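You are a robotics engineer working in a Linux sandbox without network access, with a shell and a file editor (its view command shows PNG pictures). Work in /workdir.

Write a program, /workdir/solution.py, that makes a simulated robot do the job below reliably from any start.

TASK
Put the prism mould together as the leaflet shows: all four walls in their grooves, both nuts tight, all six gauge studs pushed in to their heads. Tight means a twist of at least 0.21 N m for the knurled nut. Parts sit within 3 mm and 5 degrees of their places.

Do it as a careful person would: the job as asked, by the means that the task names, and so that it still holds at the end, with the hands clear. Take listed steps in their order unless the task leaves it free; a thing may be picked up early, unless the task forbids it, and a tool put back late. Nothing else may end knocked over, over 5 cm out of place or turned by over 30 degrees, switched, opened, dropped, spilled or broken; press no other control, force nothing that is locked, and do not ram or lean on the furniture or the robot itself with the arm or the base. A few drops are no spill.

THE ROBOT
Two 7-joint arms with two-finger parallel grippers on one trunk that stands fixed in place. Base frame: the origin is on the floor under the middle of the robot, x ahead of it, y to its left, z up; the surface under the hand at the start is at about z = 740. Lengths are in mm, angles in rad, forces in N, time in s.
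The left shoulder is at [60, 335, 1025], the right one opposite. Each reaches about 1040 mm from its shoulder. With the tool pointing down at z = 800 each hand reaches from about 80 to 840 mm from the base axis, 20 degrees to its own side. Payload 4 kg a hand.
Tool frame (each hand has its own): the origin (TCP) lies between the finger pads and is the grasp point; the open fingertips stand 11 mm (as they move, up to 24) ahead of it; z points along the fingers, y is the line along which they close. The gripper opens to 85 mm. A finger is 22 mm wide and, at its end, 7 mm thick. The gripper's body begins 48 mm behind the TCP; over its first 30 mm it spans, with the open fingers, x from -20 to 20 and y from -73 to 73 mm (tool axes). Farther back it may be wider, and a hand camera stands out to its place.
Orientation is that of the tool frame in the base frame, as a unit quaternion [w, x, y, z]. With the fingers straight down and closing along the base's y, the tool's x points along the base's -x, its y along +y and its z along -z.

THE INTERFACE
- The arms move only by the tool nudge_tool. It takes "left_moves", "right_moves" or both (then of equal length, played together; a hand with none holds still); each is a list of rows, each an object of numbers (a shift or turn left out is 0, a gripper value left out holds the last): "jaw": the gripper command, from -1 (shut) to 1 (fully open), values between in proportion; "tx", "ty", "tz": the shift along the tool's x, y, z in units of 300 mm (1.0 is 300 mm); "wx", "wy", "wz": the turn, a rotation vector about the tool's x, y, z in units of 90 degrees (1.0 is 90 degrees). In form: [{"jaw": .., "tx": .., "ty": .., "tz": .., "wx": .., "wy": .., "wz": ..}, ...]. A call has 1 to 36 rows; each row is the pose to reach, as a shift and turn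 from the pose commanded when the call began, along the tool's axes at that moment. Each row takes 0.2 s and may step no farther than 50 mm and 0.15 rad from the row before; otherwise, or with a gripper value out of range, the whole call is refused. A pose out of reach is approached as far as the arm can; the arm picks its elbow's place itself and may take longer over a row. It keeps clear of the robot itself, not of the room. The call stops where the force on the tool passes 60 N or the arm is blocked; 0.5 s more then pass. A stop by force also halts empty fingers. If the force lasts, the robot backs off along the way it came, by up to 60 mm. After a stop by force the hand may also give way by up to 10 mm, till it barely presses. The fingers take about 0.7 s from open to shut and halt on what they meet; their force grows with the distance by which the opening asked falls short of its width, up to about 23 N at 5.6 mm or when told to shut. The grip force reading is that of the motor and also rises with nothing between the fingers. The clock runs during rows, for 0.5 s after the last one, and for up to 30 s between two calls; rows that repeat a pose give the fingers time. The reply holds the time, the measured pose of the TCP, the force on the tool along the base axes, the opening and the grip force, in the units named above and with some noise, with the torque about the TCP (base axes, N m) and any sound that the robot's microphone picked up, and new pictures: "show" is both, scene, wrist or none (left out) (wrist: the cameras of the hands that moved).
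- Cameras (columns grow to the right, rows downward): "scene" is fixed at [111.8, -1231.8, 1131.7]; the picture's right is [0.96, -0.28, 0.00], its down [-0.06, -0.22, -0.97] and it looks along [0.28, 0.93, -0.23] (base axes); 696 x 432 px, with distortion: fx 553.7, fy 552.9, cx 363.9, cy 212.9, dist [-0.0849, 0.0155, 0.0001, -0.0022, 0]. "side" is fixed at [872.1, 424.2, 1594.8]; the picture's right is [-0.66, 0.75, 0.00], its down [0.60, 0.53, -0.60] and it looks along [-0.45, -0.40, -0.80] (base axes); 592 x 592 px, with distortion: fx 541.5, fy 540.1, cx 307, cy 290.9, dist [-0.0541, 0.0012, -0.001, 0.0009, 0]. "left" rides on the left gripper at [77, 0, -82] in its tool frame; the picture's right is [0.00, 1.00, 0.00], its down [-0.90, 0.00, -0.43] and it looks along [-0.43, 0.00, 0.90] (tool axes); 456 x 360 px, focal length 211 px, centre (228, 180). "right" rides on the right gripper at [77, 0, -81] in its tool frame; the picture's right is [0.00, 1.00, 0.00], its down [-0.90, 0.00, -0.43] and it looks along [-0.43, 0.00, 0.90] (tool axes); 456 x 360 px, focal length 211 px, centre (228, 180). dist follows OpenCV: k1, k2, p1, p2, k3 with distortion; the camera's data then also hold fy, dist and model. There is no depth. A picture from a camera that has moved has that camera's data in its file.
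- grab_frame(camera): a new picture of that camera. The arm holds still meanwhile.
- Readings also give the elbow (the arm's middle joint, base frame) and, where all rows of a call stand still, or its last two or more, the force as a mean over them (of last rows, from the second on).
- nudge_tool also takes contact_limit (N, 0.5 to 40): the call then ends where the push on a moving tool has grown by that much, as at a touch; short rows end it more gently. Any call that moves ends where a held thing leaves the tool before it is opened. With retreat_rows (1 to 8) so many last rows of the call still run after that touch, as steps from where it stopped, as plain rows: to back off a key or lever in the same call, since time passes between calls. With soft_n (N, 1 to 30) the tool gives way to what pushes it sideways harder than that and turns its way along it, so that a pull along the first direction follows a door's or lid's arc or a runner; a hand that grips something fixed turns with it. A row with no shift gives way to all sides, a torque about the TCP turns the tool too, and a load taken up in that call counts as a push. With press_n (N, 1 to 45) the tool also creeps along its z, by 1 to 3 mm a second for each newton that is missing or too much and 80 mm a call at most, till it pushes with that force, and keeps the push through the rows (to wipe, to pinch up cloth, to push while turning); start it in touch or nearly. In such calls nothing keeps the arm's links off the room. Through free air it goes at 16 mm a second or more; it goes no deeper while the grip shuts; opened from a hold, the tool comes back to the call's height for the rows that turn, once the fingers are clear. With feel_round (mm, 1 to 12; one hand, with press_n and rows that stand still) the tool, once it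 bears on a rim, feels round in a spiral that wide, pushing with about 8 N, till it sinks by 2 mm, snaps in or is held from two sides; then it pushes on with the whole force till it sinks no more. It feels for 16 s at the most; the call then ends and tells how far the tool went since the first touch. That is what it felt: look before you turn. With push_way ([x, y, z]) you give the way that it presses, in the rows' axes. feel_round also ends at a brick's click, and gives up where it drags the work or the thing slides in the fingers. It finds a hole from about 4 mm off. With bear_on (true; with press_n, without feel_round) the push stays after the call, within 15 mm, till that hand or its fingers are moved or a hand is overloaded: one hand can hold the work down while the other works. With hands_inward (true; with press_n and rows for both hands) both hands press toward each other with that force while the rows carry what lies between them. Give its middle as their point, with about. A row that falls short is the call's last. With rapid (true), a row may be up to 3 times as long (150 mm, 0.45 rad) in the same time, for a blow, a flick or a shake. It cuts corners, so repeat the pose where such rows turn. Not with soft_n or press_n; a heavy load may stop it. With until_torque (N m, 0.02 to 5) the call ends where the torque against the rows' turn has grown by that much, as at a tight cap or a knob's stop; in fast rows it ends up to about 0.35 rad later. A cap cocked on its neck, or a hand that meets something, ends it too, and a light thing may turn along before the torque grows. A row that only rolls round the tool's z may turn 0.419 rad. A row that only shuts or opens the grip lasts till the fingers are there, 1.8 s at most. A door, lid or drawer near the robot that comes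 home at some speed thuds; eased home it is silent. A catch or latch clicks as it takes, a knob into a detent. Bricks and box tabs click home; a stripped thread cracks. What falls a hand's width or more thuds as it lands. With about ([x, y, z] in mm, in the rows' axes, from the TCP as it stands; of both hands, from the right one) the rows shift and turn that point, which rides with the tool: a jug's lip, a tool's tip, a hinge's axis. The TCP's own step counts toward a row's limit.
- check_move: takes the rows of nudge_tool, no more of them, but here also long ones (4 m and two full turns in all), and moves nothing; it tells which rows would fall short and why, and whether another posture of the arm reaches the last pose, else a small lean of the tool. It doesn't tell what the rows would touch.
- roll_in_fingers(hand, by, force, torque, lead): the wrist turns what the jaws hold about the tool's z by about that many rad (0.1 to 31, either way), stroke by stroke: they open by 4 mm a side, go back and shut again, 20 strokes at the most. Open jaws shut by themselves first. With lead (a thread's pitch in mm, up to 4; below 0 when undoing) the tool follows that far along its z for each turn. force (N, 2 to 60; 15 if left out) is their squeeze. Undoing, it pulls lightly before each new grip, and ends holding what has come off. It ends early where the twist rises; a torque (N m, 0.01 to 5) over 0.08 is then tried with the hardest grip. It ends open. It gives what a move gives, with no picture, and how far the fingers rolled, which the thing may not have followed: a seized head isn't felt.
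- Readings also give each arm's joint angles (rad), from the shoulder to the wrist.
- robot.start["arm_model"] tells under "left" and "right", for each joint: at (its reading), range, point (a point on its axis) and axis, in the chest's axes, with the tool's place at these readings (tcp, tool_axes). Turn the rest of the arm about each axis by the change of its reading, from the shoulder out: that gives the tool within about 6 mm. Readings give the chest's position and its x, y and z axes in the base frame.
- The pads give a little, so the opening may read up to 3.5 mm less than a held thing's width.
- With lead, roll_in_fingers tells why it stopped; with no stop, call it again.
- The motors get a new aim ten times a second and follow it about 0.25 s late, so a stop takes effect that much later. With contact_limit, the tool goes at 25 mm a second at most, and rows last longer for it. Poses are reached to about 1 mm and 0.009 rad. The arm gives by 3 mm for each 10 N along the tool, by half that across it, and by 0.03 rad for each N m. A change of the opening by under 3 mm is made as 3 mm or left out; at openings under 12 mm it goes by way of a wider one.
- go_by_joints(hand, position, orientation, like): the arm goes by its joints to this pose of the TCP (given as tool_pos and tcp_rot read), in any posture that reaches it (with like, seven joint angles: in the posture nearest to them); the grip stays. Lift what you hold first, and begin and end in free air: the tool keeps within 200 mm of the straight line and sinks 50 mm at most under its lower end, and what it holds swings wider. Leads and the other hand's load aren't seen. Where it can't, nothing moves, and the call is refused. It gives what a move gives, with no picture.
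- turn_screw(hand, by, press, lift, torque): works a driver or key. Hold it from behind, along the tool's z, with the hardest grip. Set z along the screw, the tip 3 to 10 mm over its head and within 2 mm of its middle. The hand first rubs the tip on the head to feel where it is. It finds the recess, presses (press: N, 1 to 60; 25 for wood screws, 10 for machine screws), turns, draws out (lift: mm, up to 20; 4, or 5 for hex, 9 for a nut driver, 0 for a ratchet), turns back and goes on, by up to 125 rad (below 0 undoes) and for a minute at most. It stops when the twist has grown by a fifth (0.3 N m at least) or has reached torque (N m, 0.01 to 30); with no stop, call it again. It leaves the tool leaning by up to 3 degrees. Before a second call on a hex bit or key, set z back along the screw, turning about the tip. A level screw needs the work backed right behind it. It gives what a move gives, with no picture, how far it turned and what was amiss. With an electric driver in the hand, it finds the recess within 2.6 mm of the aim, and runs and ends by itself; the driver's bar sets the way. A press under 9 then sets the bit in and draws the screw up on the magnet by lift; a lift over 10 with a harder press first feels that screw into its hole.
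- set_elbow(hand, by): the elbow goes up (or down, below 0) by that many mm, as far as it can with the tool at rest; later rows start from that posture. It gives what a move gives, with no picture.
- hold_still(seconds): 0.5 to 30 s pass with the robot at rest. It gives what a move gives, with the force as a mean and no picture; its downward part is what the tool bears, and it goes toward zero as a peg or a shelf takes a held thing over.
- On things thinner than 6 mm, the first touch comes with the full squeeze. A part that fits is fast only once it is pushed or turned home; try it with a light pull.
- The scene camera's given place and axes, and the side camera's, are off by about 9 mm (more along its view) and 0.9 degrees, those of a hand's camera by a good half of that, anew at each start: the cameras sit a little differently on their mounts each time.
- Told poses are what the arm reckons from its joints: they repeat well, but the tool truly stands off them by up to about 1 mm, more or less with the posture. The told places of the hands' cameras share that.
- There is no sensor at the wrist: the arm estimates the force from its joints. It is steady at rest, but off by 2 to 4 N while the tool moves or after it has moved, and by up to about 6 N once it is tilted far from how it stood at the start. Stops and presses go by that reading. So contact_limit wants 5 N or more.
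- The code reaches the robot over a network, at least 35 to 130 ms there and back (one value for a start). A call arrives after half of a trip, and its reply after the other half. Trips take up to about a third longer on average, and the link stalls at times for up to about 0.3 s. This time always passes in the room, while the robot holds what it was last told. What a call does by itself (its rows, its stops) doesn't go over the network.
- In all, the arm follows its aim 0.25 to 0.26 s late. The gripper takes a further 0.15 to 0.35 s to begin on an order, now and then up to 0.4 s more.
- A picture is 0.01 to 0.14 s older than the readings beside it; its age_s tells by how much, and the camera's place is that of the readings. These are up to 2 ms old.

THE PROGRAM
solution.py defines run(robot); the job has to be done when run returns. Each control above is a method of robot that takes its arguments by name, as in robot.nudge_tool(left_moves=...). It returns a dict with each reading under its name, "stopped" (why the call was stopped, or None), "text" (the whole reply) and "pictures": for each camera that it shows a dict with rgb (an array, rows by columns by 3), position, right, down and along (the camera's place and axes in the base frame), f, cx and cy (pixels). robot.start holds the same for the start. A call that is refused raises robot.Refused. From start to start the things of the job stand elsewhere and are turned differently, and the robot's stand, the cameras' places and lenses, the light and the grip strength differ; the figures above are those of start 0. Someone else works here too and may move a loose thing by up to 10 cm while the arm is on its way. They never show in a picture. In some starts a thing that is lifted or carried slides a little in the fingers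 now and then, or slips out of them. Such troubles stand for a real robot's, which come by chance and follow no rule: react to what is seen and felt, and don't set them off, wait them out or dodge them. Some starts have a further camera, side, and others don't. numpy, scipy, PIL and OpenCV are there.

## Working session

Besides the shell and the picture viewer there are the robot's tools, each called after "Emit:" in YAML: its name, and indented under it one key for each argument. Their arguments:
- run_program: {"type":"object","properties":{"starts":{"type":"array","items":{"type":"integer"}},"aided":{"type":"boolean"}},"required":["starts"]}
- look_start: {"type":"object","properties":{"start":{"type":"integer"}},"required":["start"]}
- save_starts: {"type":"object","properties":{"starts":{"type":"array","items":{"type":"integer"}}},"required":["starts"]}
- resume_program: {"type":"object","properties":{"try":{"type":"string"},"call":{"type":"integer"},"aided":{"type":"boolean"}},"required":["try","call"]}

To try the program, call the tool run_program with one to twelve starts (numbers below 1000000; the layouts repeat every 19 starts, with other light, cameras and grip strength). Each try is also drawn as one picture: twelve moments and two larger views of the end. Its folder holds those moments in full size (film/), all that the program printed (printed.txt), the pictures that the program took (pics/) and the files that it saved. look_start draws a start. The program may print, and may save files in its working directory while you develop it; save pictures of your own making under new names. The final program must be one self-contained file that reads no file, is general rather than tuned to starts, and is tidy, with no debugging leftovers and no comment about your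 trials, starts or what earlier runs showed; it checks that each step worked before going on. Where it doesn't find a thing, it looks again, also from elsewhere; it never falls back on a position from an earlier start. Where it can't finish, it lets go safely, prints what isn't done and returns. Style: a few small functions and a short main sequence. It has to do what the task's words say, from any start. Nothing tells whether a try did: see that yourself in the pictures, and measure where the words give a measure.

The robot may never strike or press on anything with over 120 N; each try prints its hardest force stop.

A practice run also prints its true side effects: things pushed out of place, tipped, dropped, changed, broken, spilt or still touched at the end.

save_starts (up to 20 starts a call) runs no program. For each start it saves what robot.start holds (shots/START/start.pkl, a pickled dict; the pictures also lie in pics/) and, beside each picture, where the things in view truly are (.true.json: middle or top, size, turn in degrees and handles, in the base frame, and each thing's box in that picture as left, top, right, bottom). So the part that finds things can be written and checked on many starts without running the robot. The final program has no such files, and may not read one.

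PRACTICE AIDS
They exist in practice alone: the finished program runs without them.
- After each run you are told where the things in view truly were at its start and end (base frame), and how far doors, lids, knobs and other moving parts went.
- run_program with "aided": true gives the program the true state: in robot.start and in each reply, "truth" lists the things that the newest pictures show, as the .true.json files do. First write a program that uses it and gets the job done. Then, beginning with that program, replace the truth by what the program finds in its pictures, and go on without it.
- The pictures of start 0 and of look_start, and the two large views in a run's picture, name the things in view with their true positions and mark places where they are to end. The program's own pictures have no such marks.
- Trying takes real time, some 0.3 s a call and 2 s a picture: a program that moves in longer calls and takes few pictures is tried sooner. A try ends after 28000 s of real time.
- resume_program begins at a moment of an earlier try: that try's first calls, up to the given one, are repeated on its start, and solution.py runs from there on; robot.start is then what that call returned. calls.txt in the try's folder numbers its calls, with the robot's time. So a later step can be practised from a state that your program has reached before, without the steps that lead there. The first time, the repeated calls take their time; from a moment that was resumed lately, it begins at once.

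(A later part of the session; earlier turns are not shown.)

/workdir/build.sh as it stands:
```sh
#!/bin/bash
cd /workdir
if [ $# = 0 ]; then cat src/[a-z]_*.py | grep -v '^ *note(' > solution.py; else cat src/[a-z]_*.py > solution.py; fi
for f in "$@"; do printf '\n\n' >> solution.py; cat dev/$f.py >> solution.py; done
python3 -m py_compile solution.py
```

```bash
cd /workdir; cp -r src keep/src_v2; ./build.sh; cp solution.py keep/final_v2.py; grep -H "Looking again\|Traceback\|Not in place\|unwind" runs/026_*/dbg.txt | cut -c10-150; grep -h "roll_in" runs/026_start22[6-9]/dbg.txt | cut -c1-330; ls runs/026_start226
```

```text
start213/dbg.txt: 140  309.1 Looking again: the fingers missed the nut
start213/dbg.txt: 395 1180.5 Looking again: the wall is not in its place
start213/dbg.txt: 529 1463.1 Looking again: the wall slipped out
start226/dbg.txt: 105  226.0 Looking again: the end plate slipped out
start227/dbg.txt:   2    4.8 unwind right [ 380.36 -520.56 1060.09] [-1.46  0.43 -1.34  1.61  0.42  1.44  1.83]
start227/dbg.txt: 125  279.6 Looking again: the end plate slipped out
start228/dbg.txt:   2    4.7 unwind right [ 379.7  -520.18 1060.25] [-1.46  0.42 -1.33  1.62  0.41  1.43  1.84]
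start230/dbg.txt: 129  279.7 unwind left [ 380.47  520.21 1061.46] [-1.46  0.45 -1.37  1.61  0.45  1.46  1.8 ]
start230/dbg.txt: 180  557.3 Looking again: the nut slipped out
start230/dbg.txt: 359 1086.2 Looking again: the wall slipped out
start231/dbg.txt: 466 1272.1 unwind left [ 379.1   519.2  1060.27] [-1.48  0.45 -1.39  1.62  0.45  1.44  1.79]
start233/dbg.txt: 220  813.0 Looking again: the wall slipped out
start234/dbg.txt: 567 1447.3 unwind right [ 380.77 -520.35 1059.44] [-1.47  0.45 -1.37  1.61  0.45  1.44  1.81]
start236/dbg.txt: 198  606.5 Looking again: the nut slipped out
start236/dbg.txt: 254  710.1 Looking again: the fingers missed the nut
 231  526.9   > roll_in_fingers {'hand': 'right', 'lead': 1.0, 'by': 31.0, 'force': 15, 'torque': 0.23} [376.9 191.6 825.1] F [ 0.  -0.6  0.3] M [ 0.05 -0.25  0.12] 42.00 fingers rolled: 14.486 / strokes: 6
 232  599.5   > roll_in_fingers {'hand': 'right', 'lead': 1.0, 'by': 31.0, 'force': 15, 'torque': 0.23} [377.  191.6 824.3] F [ 0.1  0.4 -0.1] M [ 0.05 -0.24 -0.01] 41.70 fingers rolled: 15.708 / strokes: 6
 233  651.2   > roll_in_fingers {'hand': 'right', 'lead': 1.0, 'by': 31.0, 'force': 15, 'torque': 0.23} [377.2 191.9 825.1] F [ 0.  -0.2  0.3] M [ 0.15 -0.46  0.15] 41.70 fingers rolled: 7.418 / strokes: 5 / stopped: the twist at the wrist rose to the torque asked for
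 234  663.6   > roll_in_fingers {'hand': 'right', 'lead': 1.0, 'by': 2.0, 'force': 30, 'torque': 0.3} [376.9 191.9 825.3] F [-0.6  0.  -0.3] M [ 0.04 -0.44  0.05] 41.10 fingers rolled: 0.017 / strokes: 2 / stopped: the twist at the wrist rose to the torque asked for
 269  792.3   > roll_in_fingers {'hand': 'right', 'lead': 1.0, 'by': 31.0, 'force': 15, 'torque': 0.23} [595.8  61.4 823.8] F [-1.7  0.9  0.2] M [-0.11 -0.62  0.36] 41.70 fingers rolled: 17.802 / strokes: 6
 270  852.5   > roll_in_fingers {'hand': 'right', 'lead': 1.0, 'by': 31.0, 'force': 15, 'torque': 0.23} [595.8  61.6 821.8] F [-0.9 -0.7 -0.1] M [ 0.22 -0.28  0.32] 41.70 fingers rolled: 12.566 / strokes: 5
 271  903.6   > roll_in_fingers {'hand': 'right', 'lead': 1.0, 'by': 31.0, 'force': 15, 'torque': 0.23} [595.3  61.5 820.7] F [-1.6  0.   0.1] M [ 0.12 -0.47  0.17] 41.10 fingers rolled: 7.4 / strokes: 5 / stopped: the twist at the wrist rose to the torque asked for
 272  916.0   > roll_in_fingers {'hand': 'right', 'lead': 1.0, 'by': 2.0, 'force': 30, 'torque': 0.3} [595.3  61.4 820.8] F [0.2 1.3 0.5] M [ 0.   -0.09  0.08] 41.10 fingers rolled: 0.017 / strokes: 2 / stopped: the twist at the wrist rose to the torque asked for
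 211  514.5   > roll_in_fingers {'hand': 'right', 'lead': 1.0, 'by': 31.0, 'force': 15, 'torque': 0.23} [615.3  23.3 825.6] F [-0.9  1.5  1.1] M [-0.24 -0.19  0.  ] 41.20 fingers rolled: 13.09 / strokes: 5
 212  573.9   > roll_in_fingers {'hand': 'right', 'lead': 1.0, 'by': 31.0, 'force': 15, 'torque': 0.23} [615.2  23.5 823.2] F [-0.1  1.1  2. ] M [-0.36 -0.11  0.04] 41.20 fingers rolled: 12.566 / strokes: 5
 213  641.2   > roll_in_fingers {'hand': 'right', 'lead': 1.0, 'by': 31.0, 'force': 15, 'torque': 0.23} [615.5  22.3 821.7] F [-0.7  0.1  1.2] M [-0.02 -0.17  0.03] 41.20 fingers rolled: 11.903 / strokes: 6 / stopped: the twist at the wrist rose to the torque asked for
 214  653.8   > roll_in_fingers {'hand': 'right', 'lead': 1.0, 'by': 2.0, 'force': 30, 'torque': 0.3} [615.6  21.7 821.5] F [-1.3  0.8  1.7] M [-0.18 -0.14  0.08] 41.20 fingers rolled: 0.035 / strokes: 2 / stopped: the twist at the wrist rose to the torque asked for
 248  774.6   > roll_in_fingers {'hand': 'right', 'lead': 1.0, 'by': 31.0, 'force': 15, 'torque': 0.23} [381.6 -76.9 825.2] F [0.2 2.3 1. ] M [-0.36 -0.03  0.04] 41.20 fingers rolled: 16.406 / strokes: 6
 249  834.7   > roll_in_fingers {'hand': 'right', 'lead': 1.0, 'by': 31.0, 'force': 15, 'torque': 0.23} [381.5 -77.4 823.5] F [-0.6  0.9  0.8] M [-0.14 -0.17 -0.01] 41.20 fingers rolled: 12.566 / strokes: 5
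 250  888.5   > roll_in_fingers {'hand': 'right', 'lead': 1.0, 'by': 31.0, 'force': 15, 'torque': 0.23} [381.5 -76.8 823.2] F [-0.2  1.5  2.3] M [-0.31 -0.03 -0.01] 41.20 fingers rolled: 8.762 / strokes: 5 / stopped: the twist at the wrist rose to the torque asked for
 251  901.3   > roll_in_fingers {'hand': 'right', 'lead': 1.0, 'by': 2.0, 'force': 30, 'torque': 0.3} [381.4 -76.7 823.2] F [-0.4  1.5  0.1] M [-0.28 -0.02  0.05] 41.20 fingers rolled: 0.017 / strokes: 2 / stopped: the twist at the wrist rose to the torque asked for
 156  398.8   > roll_in_fingers {'hand': 'right', 'lead': 1.0, 'by': 31.0, 'force': 15, 'torque': 0.23} [397.9  68.1 825.2] F [-0.4  0.   1.1] M [0.09 0.15 0.35] 42.00 fingers rolled: 14.661 / strokes: 6
 157  471.3   > roll_in_fingers {'hand': 'right', 'lead': 1.0, 'by': 31.0, 'force': 15, 'torque': 0.23} [398.3  68.7 824. ] F [0.3 0.7 1.4] M [0.08 0.11 0.19] 42.00 fingers rolled: 15.708 / strokes: 6
 158  523.5   > roll_in_fingers {'hand': 'right', 'lead': 1.0, 'by': 31.0, 'force': 15, 'torque': 0.23} [398.   68.4 822.6] F [0.3 0.5 1. ] M [0.22 0.14 0.28] 42.40 fingers rolled: 7.418 / strokes: 5 / stopped: the twist at the wrist rose to the torque asked for
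 159  535.7   > roll_in_fingers {'hand': 'right', 'lead': 1.0, 'by': 2.0, 'force': 30, 'torque': 0.3} [398.   68.4 822.7] F [1.2 0.4 2. ] M [0.12 0.28 0.21] 41.60 fingers rolled: 0.035 / strokes: 2 / stopped: the twist at the wrist rose to the torque asked for
 194  663.5   > roll_in_fingers {'hand': 'right', 'lead': 1.0, 'by': 31.0, 'force': 15, 'torque': 0.23} [ 586.8 -102.2  825.3] F [-1.4  2.6  2.3] M [-0.23 -0.19  0.22] 42.00 fingers rolled: 17.977 / strokes: 6
 195  735.9   > roll_in_fingers {'hand': 'right', 'lead': 1.0, 'by': 31.0, 'force': 15, 'torque': 0.23} [ 586.9 -102.   823. ] F [-1.5 -0.5  0.8] M [ 0.04 -0.04  0.23] 41.60 fingers rolled: 15.882 / strokes: 6
 196  774.4   > roll_in_fingers {'hand': 'right', 'lead': 1.0, 'by': 31.0, 'force': 15, 'torque': 0.23} [ 586.5 -102.3  823.1] F [ 0.5  1.1 -0.6] M [0.   0.09 0.25] 41.60 fingers rolled: 4.259 / strokes: 4 / stopped: the twist at the wrist rose to the torque asked for
 197  786.5   > roll_in_fingers {'hand': 'right', 'lead': 1.0, 'by': 2.0, 'force': 30, 'torque': 0.3} [ 586.5 -102.3  823.1] F [ 0.  -0.5  1.6] M [0.22 0.13 0.2 ] 41.60 fingers rolled: 0.035 / strokes: 2 / stopped: the twist at the wrist rose to the torque asked for
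 154  380.2   > roll_in_fingers {'hand': 'right', 'lead': 1.0, 'by': 31.0, 'force': 15, 'torque': 0.23} [455.7 156.5 824.3] F [-1.9 -1.1 -2. ] M [ 0.17 -0.28 -0.03] 41.20 fingers rolled: 14.486 / strokes: 6
 155  439.6   > roll_in_fingers {'hand': 'right', 'lead': 1.0, 'by': 31.0, 'force': 15, 'torque': 0.23} [455.8 157.1 821.4] F [-2.   0.5 -0.7] M [-0.1  -0.44  0.16] 40.90 fingers rolled: 12.566 / strokes: 5
 156  505.3   > roll_in_fingers {'hand': 'right', 'lead': 1.0, 'by': 31.0, 'force': 15, 'torque': 0.23} [455.5 156.6 819.8] F [-1.1 -0.5 -1.9] M [ 0.03 -0.26 -0.1 ] 41.20 fingers rolled: 10.996 / strokes: 6 / stopped: the twist at the wrist rose to the torque asked for
 157  517.5   > roll_in_fingers {'hand': 'right', 'lead': 1.0, 'by': 2.0, 'force': 30, 'torque': 0.3} [455.  156.6 819.5] F [-2.2 -0.7  0. ] M [ 0.15 -0.42 -0.01] 40.90 fingers rolled: 0.035 / strokes: 2 / stopped: the twist at the wrist rose to the torque asked for
 192  645.8   > roll_in_fingers {'hand': 'right', 'lead': 1.0, 'by': 31.0, 'force': 15, 'torque': 0.23} [674.3  26.2 825.6] F [0.7 0.4 0. ] M [-0.06  0.02  0.03] 41.20 fingers rolled: 17.628 / strokes: 6
 193  706.1   > roll_in_fingers {'hand': 'right', 'lead': 1.0, 'by': 31.0, 'force': 15, 'torque': 0.23} [674.1  26.7 823.1] F [-0.2  0.5  0.1] M [-0.01 -0.11 -0.04] 41.20 fingers rolled: 12.566 / strokes: 5
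 194  759.0   > roll_in_fingers {'hand': 'right', 'lead': 1.0, 'by': 31.0, 'force': 15, 'torque': 0.23} [673.9  26.1 822.1] F [ 0.7 -1.3 -0.4] M [ 0.26 -0.04  0.07] 41.20 fingers rolled: 7.4 / strokes: 5 / stopped: the twist at the wrist rose to the torque asked for
 195  771.5   > roll_in_fingers {'hand': 'right', 'lead': 1.0, 'by': 2.0, 'force': 30, 'torque': 0.3} [673.8  26.  822.2] F [-0.4 -0.4 -1.7] M [ 0.12 -0.13 -0.1 ] 41.20 fingers rolled: 0.035 / strokes: 2 / stopped: the twist at the wrist rose to the torque asked for
calls.txt
dbg.txt
film
film.png
pics
printed.txt
solution.py
start.pkl
views.pkl
```

```bash
cd /workdir; grep -B9 "missed the nut" runs/026_start213/dbg.txt | cut -c1-210; echo; grep -B32 "missed the nut" runs/026_start236/dbg.txt | grep -v " view " | cut -c1-210; echo; grep -B40 "wall is not in its place" runs/026_start213/dbg.txt | grep -v " view " | cut -c1-190; ./build.sh log t_all
```

```text
 130  285.1 mould 0.90 [-0.38 0.16 0.10 | -0.03 -0.10 0.08] [533.68 -58.44 753.98]
 130  285.1 seated 0.95 [-0.58 0.07 -0.17 | -0.04 -0.16 0.00] [-0.42  0.08]
 130  285.1 plan nut 0.56 inf
 130  285.1 == nut right [ 361.12 -221.74  749.64] width 28 cost 0.56 lean [0. 0. 0.]
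 136  302.1   view 40 right
 136  302.1 close look 0.81 [-0.54 -0.15 0.05 | -0.00 0.00 -0.16]
 139  307.5   > nudge_tool {'contact_limit': 10} [ 361.3 -222.8  767. ] F [ 0.1 -0.3  1. ] M [-0.02 -0.02 -0.01] 42.60 
 140  309.1 gripped 0.00 26.3 [0.37 -0.08 -0.05 | 0.23 0.15 -0.08]
 140  309.1 
 140  309.1 Looking again: the fingers missed the nut

 198  606.5 
 198  606.5 Looking again: the nut slipped out
 228  655.7 mould 0.90 [0.05 0.34 -0.27 | 0.13 0.06 0.01] [641.2  -39.04 753.53]
 228  655.7 mould 0.90 [-0.00 0.00 0.00 | 0.00 -0.00 0.00] [641.2  -39.03 753.54]
 228  655.7 mould 0.90 [-0.86 0.43 -0.44 | 0.08 0.00 -0.00] [641.2  -39.04 753.53]
 228  655.7 mould 0.90 [-0.00 0.00 0.01 | 0.00 -0.00 0.00] [641.2  -39.03 753.53]
 228  655.7 stock leaflet [935. -62. 873.] 0.69
 228  655.7 stock end plate
 228  655.7 stock wall [469. 274. 760.] 0.86 [843. 329. 760.] 0.86 [639. 310. 766.] 0.83 [480.  91. 760.] 0.77
 228  655.7 stock nut [431. -98. 750.] 0.74?
 228  655.7 stock gauge stud [ 602. -390.  747.] 0.75 [ 478. -362.  747.] 0.74 [ 728. -271.  747.] 0.72 [ 537. -228.  747.] 0.69 [ 611. -306.  747.] 0.66 [ 576. -252.  747.] 0.66
 242  687.5 fallen? nut 0.80 4 [430.54 -98.32 744.98] [-0. -0. -1.] True
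 242  687.5 == nut right [430.54 -98.32 744.98] width 28 cost 8.00 lean [0. 0. 0.]
 250  703.1 close look 0.71 [0.04 0.03 0.25 | -1.58 1.72 -2.98]
 253  708.7   > nudge_tool {'contact_limit': 10} [428.4 -98.  765.8] F [-0.9  0.3  1. ] M [ 0.03 -0.03  0.27] 42.40 
 254  710.1 gripped 0.00 17.5 [0.06 -0.18 -0.54 | -0.10 -0.15 -0.01]
 254  710.1 
 254  710.1 Looking again: the fingers missed the nut

 354 1099.6 held [0.02 0.44 -0.00 | -0.00 0.00 0.01] 9.90 [-0.8 -0.8  0. ]
 363 1113.8 held [0.48 -0.03 -0.90 | 0.00 -8.95 -0.01] 9.90 [ 0.  -0.4 -4.9]
 363 1113.8    moved
 363 1113.8 mould 0.90 [-0.01 -0.11 0.19 | -0.00 0.09 0.00] [533.33 -57.93 753.49]
 363 1113.8    off [0.37 -0.29 72.59 | -0.02 -6.10 -0.32] gap [64.55 80.63]
 363 1113.8 attempt 1.60
 365 1120.1   > nudge_tool {'contact_limit': 13} [525.8 -59.7 832.4] F [-1.2  1.2 -5.9] M [ 0.45 -0.14 -0.02] 9.90 stopped in row 17 (left hand): the force on the tool changed by as much as 
 365 1120.1 level [-2.25 1.20 -0.74 | -0.18 0.76 0.27] 0.00
 366 1120.9 held [-0.01 -0.02 1.24 | 0.00 -0.48 0.04] 9.90 [-0.8  2.1 -5.1]
 366 1120.9 mould 0.91 [0.01 -0.02 0.16 | -0.04 -0.01 0.01] [533.32 -57.91 753.64]
 366 1120.9    off [-2.43 17.30 40.20 | -0.07 -0.28 -0.02] gap [39.83 40.57]
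 367 1123.9   > nudge_tool {'contact_limit': 10} [508.2 -65.  839.1] F [ 1.5 -0.2 -5.2] M [ 0.05 -0.14  0.2 ] 9.90 
 368 1130.8   > nudge_tool {'contact_limit': 20} [508.5 -65.  830.2] F [ 1.6  2.4 -5.1] M [0.16 0.08 0.01] 9.90 
 369 1137.4   > nudge_tool {'contact_limit': 20} [508.7 -64.3 828.7] F [0.3 2.9 3.1] M [ 0.62 -0.02  0.1 ] 9.90 
 370 1140.1   > nudge_tool {'contact_limit': 18} [508.6 -63.3 824.4] F [ 1.   0.8 -4. ] M [ 0.26 -0.03 -0.13] 9.90 stopped in row 8 (left hand): the force on the tool changed by as much as w
 371 1140.9 held [-0.22 -0.05 -0.42 | 0.00 4.01 -0.00] 9.90 [ 1.9  0.3 -3.7]
 371 1140.9 mould 0.89 [0.01 0.08 -0.26 | 0.05 0.02 0.00] [533.32 -57.98 753.39]
 371 1140.9    off [0.95 -0.05 32.22 | 0.00 -0.41 -0.29] gap [31.68 32.76]
 372 1143.8   > nudge_tool {'contact_limit': 18} [508.4 -63.2 824.4] F [ 0.3 -0.2 -3.7] M [ 0.44  0.01 -0.12] 9.90 stopped in row 8 (left hand): the force on the tool changed by as much as w
 381 1156.7 mould 0.89 [-0.01 -0.06 0.18 | -0.08 -0.04 -0.01] [533.33 -57.92 753.56]
 381 1156.7 seated 0.34 [-0.34 -0.35 31.78 | 0.17 1.61 -0.18] [33.89 29.66]
 388 1169.3 mould 0.88 [-0.00 0.46 0.22 | -0.13 0.08 -0.00] [533.34 -58.37 753.79]
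 388 1169.3 seated 0.45 [-0.39 0.16 28.98 | 0.14 1.62 0.23] [31.13 26.84]
 395 1180.5 mould 0.88 [0.25 -0.06 -0.07 | 0.13 -0.05 0.01] [533.09 -58.32 753.72]
 395 1180.5 seated 0.53 [-0.38 -0.23 27.83 | 0.31 2.49 -0.06] [31.11 24.55]
 395 1180.5 
 395 1180.5 Looking again: the wall is not in its place
```

```bash
cd /workdir; grep -A45 "missed the nut" runs/026_start213/dbg.txt | grep "stock nut\|fallen\|== \|gripped" | cut -c1-210; echo;  grep -B6 -A75 "missed the nut" runs/026_start236/dbg.txt | grep "stock nut\|fallen\|== \|gripped\|close look\|hand over" | cut -c1-210; grep -B8 "missed the nut" runs/026_start236/dbg.txt | grep view; sed -n '250,256p' runs/026_start236/calls.txt | cut -c1-250;  sed -n '137,142p' runs/026_start213/calls.txt | cut -c1-250; echo; grep -A75 "wall is not in its place" runs/026_start213/dbg.txt | grep -v " view \| mould \|stock" | cut -c1-190
```

```text
 170  363.4 stock nut [ 520. -460.  750.] 0.85 [ 359. -150.  750.] 0.72?
 184  396.4 fallen? nut 0.89 4 [ 358.53 -150.33  749.65] [-0.  0.  1.] True
 184  396.4 == nut right [ 358.53 -150.33  749.7 ] width 28 cost 0.56 lean [ 0. -0.  0.]
 192  417.5 gripped 27.40 42.8 [-0.13 -0.16 -0.31 | -0.19 -0.01 0.17]

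 250  703.1 close look 0.71 [0.04 0.03 0.25 | -1.58 1.72 -2.98]
 254  710.1 gripped 0.00 17.5 [0.06 -0.18 -0.54 | -0.10 -0.15 -0.01]
 288  781.2 stock nut [ 475. -158.  750.] 0.72?
 302  817.5 fallen? nut 0.79 4 [ 476.22 -158.84  744.97] [-0.  0. -1.] True
 302  817.5 == nut right [ 476.22 -158.84  744.97] width 28 cost 8.00 lean [-0.  0.  0.]
 310  836.4 close look 0.71 [0.06 -0.02 -0.28 | -0.10 1.66 -0.26]
 314  844.0 gripped 27.20 20.7 [-0.19 0.57 0.87 | -0.02 -0.12 0.17]
 316  846.8 hand over 0.00 [450.   0. 924.] [ 1. -0.  0.]
 325  870.6 gripped 27.60 20.7 [0.01 -0.19 -0.14 | -0.03 0.24 0.07]
 337  904.9 == nut right [450.  -70.  749.7] width 28 cost 0.56 lean [ 0. -0.  0.]
 343  921.2 close look 0.80 [-0.07 -0.48 -0.02 | 0.00 0.00 1.00]
 347  928.4 gripped 28.00 21.3 [0.42 0.12 0.11 | 0.05 -0.02 0.03]
 246  698.4   view 67 right
 248  701.0   view 68 right
 250  703.1   view 69 right
250 703.1 s nudge_tool
251 705.1 s nudge_tool
252 706.0 s nudge_tool
253 708.7 s nudge_tool
254 710.1 s nudge_tool
255 711.5 s nudge_tool
256 713.6 s nudge_tool
137 303.9 s nudge_tool
138 304.9 s nudge_tool
139 307.5 s nudge_tool
140 309.1 s nudge_tool
141 310.6 s nudge_tool
142 312.6 s nudge_tool

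 395 1180.5 Looking again: the wall is not in its place
 441 1283.5 fallen? wall 0.63 2 [ 279.9  -554.9   811.34] [-0.63 -0.16 -0.76] False
 441 1283.5 fallen? wall 0.59 1 [253.98  -0.8  819.27] [-0.93  0.35  0.06] False
 441 1283.5 fallen? wall 0.51 1 [ 352.88 -634.75  802.53] [-0.31 -0.9  -0.3 ] False
 453 1313.7 fallen? wall 0.86 4 [508.08 -56.84 792.48] [-0.24 -0.    0.97] False
 453 1313.7 == wall right [508.08 -56.84 792.48] width 10 cost 0.35 lean [13.99  0.52  0.  ]
 461 1336.4 close look 0.91 [0.80 0.29 -0.46 | -0.11 0.10 0.06]
 464 1342.0   > nudge_tool {'contact_limit': 10} [509.4 -62.5 810.2] F [ 0.3 -0.4 -0.3] M [-0.04 -0.04 -0.03] 24.30 
 465 1343.6 gripped 9.90 43.1 [0.12 -0.36 0.15 | 0.27 -0.02 0.12]
 466 1344.5 held [0.03 0.81 -0.00 | -0.00 -0.00 -0.07] 9.90 [-0.4 -0.1  0.1]
 470 1354.9 held [0.67 -0.12 -0.68 | 0.01 -11.18 0.05] 9.90 [-1.2 -0.2 -4.4]
 470 1354.9    moved
 471 1357.8   > nudge_tool {'contact_limit': 8} [524.1 104.4 796.8] F [ 1.1 -0.4 -2.1] M [ 0.06  0.27 -0.05] 9.90 stopped in row 11 (right hand): the force on the tool changed by as much as 
 473 1361.2 plan wall 0.81 inf
 473 1361.2 == wall right [520. 105. 760.] width 10 cost 0.81 lean [ 0. -0.  0.]
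 481 1371.3 close look 0.80 [3.37 0.53 0.20 | 0.00 0.00 0.11]
 484 1377.1   > nudge_tool {'contact_limit': 10} [524.4 105.  778.5] F [-0.2 -0.1  0.3] M [ 0.   -0.1   0.04] 23.60 
 485 1378.7 gripped 9.90 43.2 [-0.06 -0.36 0.38 | -0.07 -0.00 -0.24]
 486 1379.5 held [0.01 0.80 -0.01 | -0.00 -0.00 -0.08] 9.90 [-0.1 -0.5  0.2]
 495 1394.3 held [0.04 0.20 -0.36 | -0.01 -0.66 -0.01] 9.90 [ 0.1 -0.1 -5.5]
 495 1394.3    off [-0.98 -0.00 74.04 | 0.10 2.80 -0.23] gap [77.74 70.35]
 495 1394.3 attempt 1.60
 497 1400.0   > nudge_tool {'contact_limit': 13} [524.8 -60.2 832.6] F [-0.1 -0.3 -3.6] M [ 0.21 -0.09 -0.02] 9.90 stopped in row 16 (right hand): the force on the tool changed by as much as
 497 1400.0 level [0.66 -0.02 1.09 | 0.10 -0.09 -0.07] 0.00
 498 1400.8 held [0.04 0.16 -1.77 | -0.01 0.53 -0.04] 9.90 [ 0.8 -0.3 -5. ]
 498 1400.8    off [0.54 16.15 39.99 | 0.12 0.04 -0.07] gap [40.05 39.94]
 499 1403.9   > nudge_tool {'contact_limit': 10} [509.5 -60.7 838.9] F [-0.3 -0.4 -4.1] M [-0.01 -0.15 -0.06] 9.90 
 500 1410.8   > nudge_tool {'contact_limit': 20} [508.9 -61.3 831.2] F [-0.2  2.9 -5.8] M [-0.06 -0.09  0.  ] 9.90 
 501 1417.4   > nudge_tool {'contact_limit': 20} [509.2 -60.3 825.7] F [-2.   3.1 -4.3] M [ 0.01 -0.17 -0.1 ] 9.90 
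 502 1419.4   > nudge_tool {'contact_limit': 18} [509.  -59.6 814.9] F [-1.1  2.  -4.9] M [ 0.07 -0.15  0.04] 9.90 
 503 1420.3 held [0.09 0.13 -1.78 | -0.01 -0.12 -0.11] 9.90 [-0.8  1.9 -4.8]
 503 1420.3    off [-0.29 0.12 22.08 | -0.11 0.02 -0.13] gap [22.1  22.06]
```

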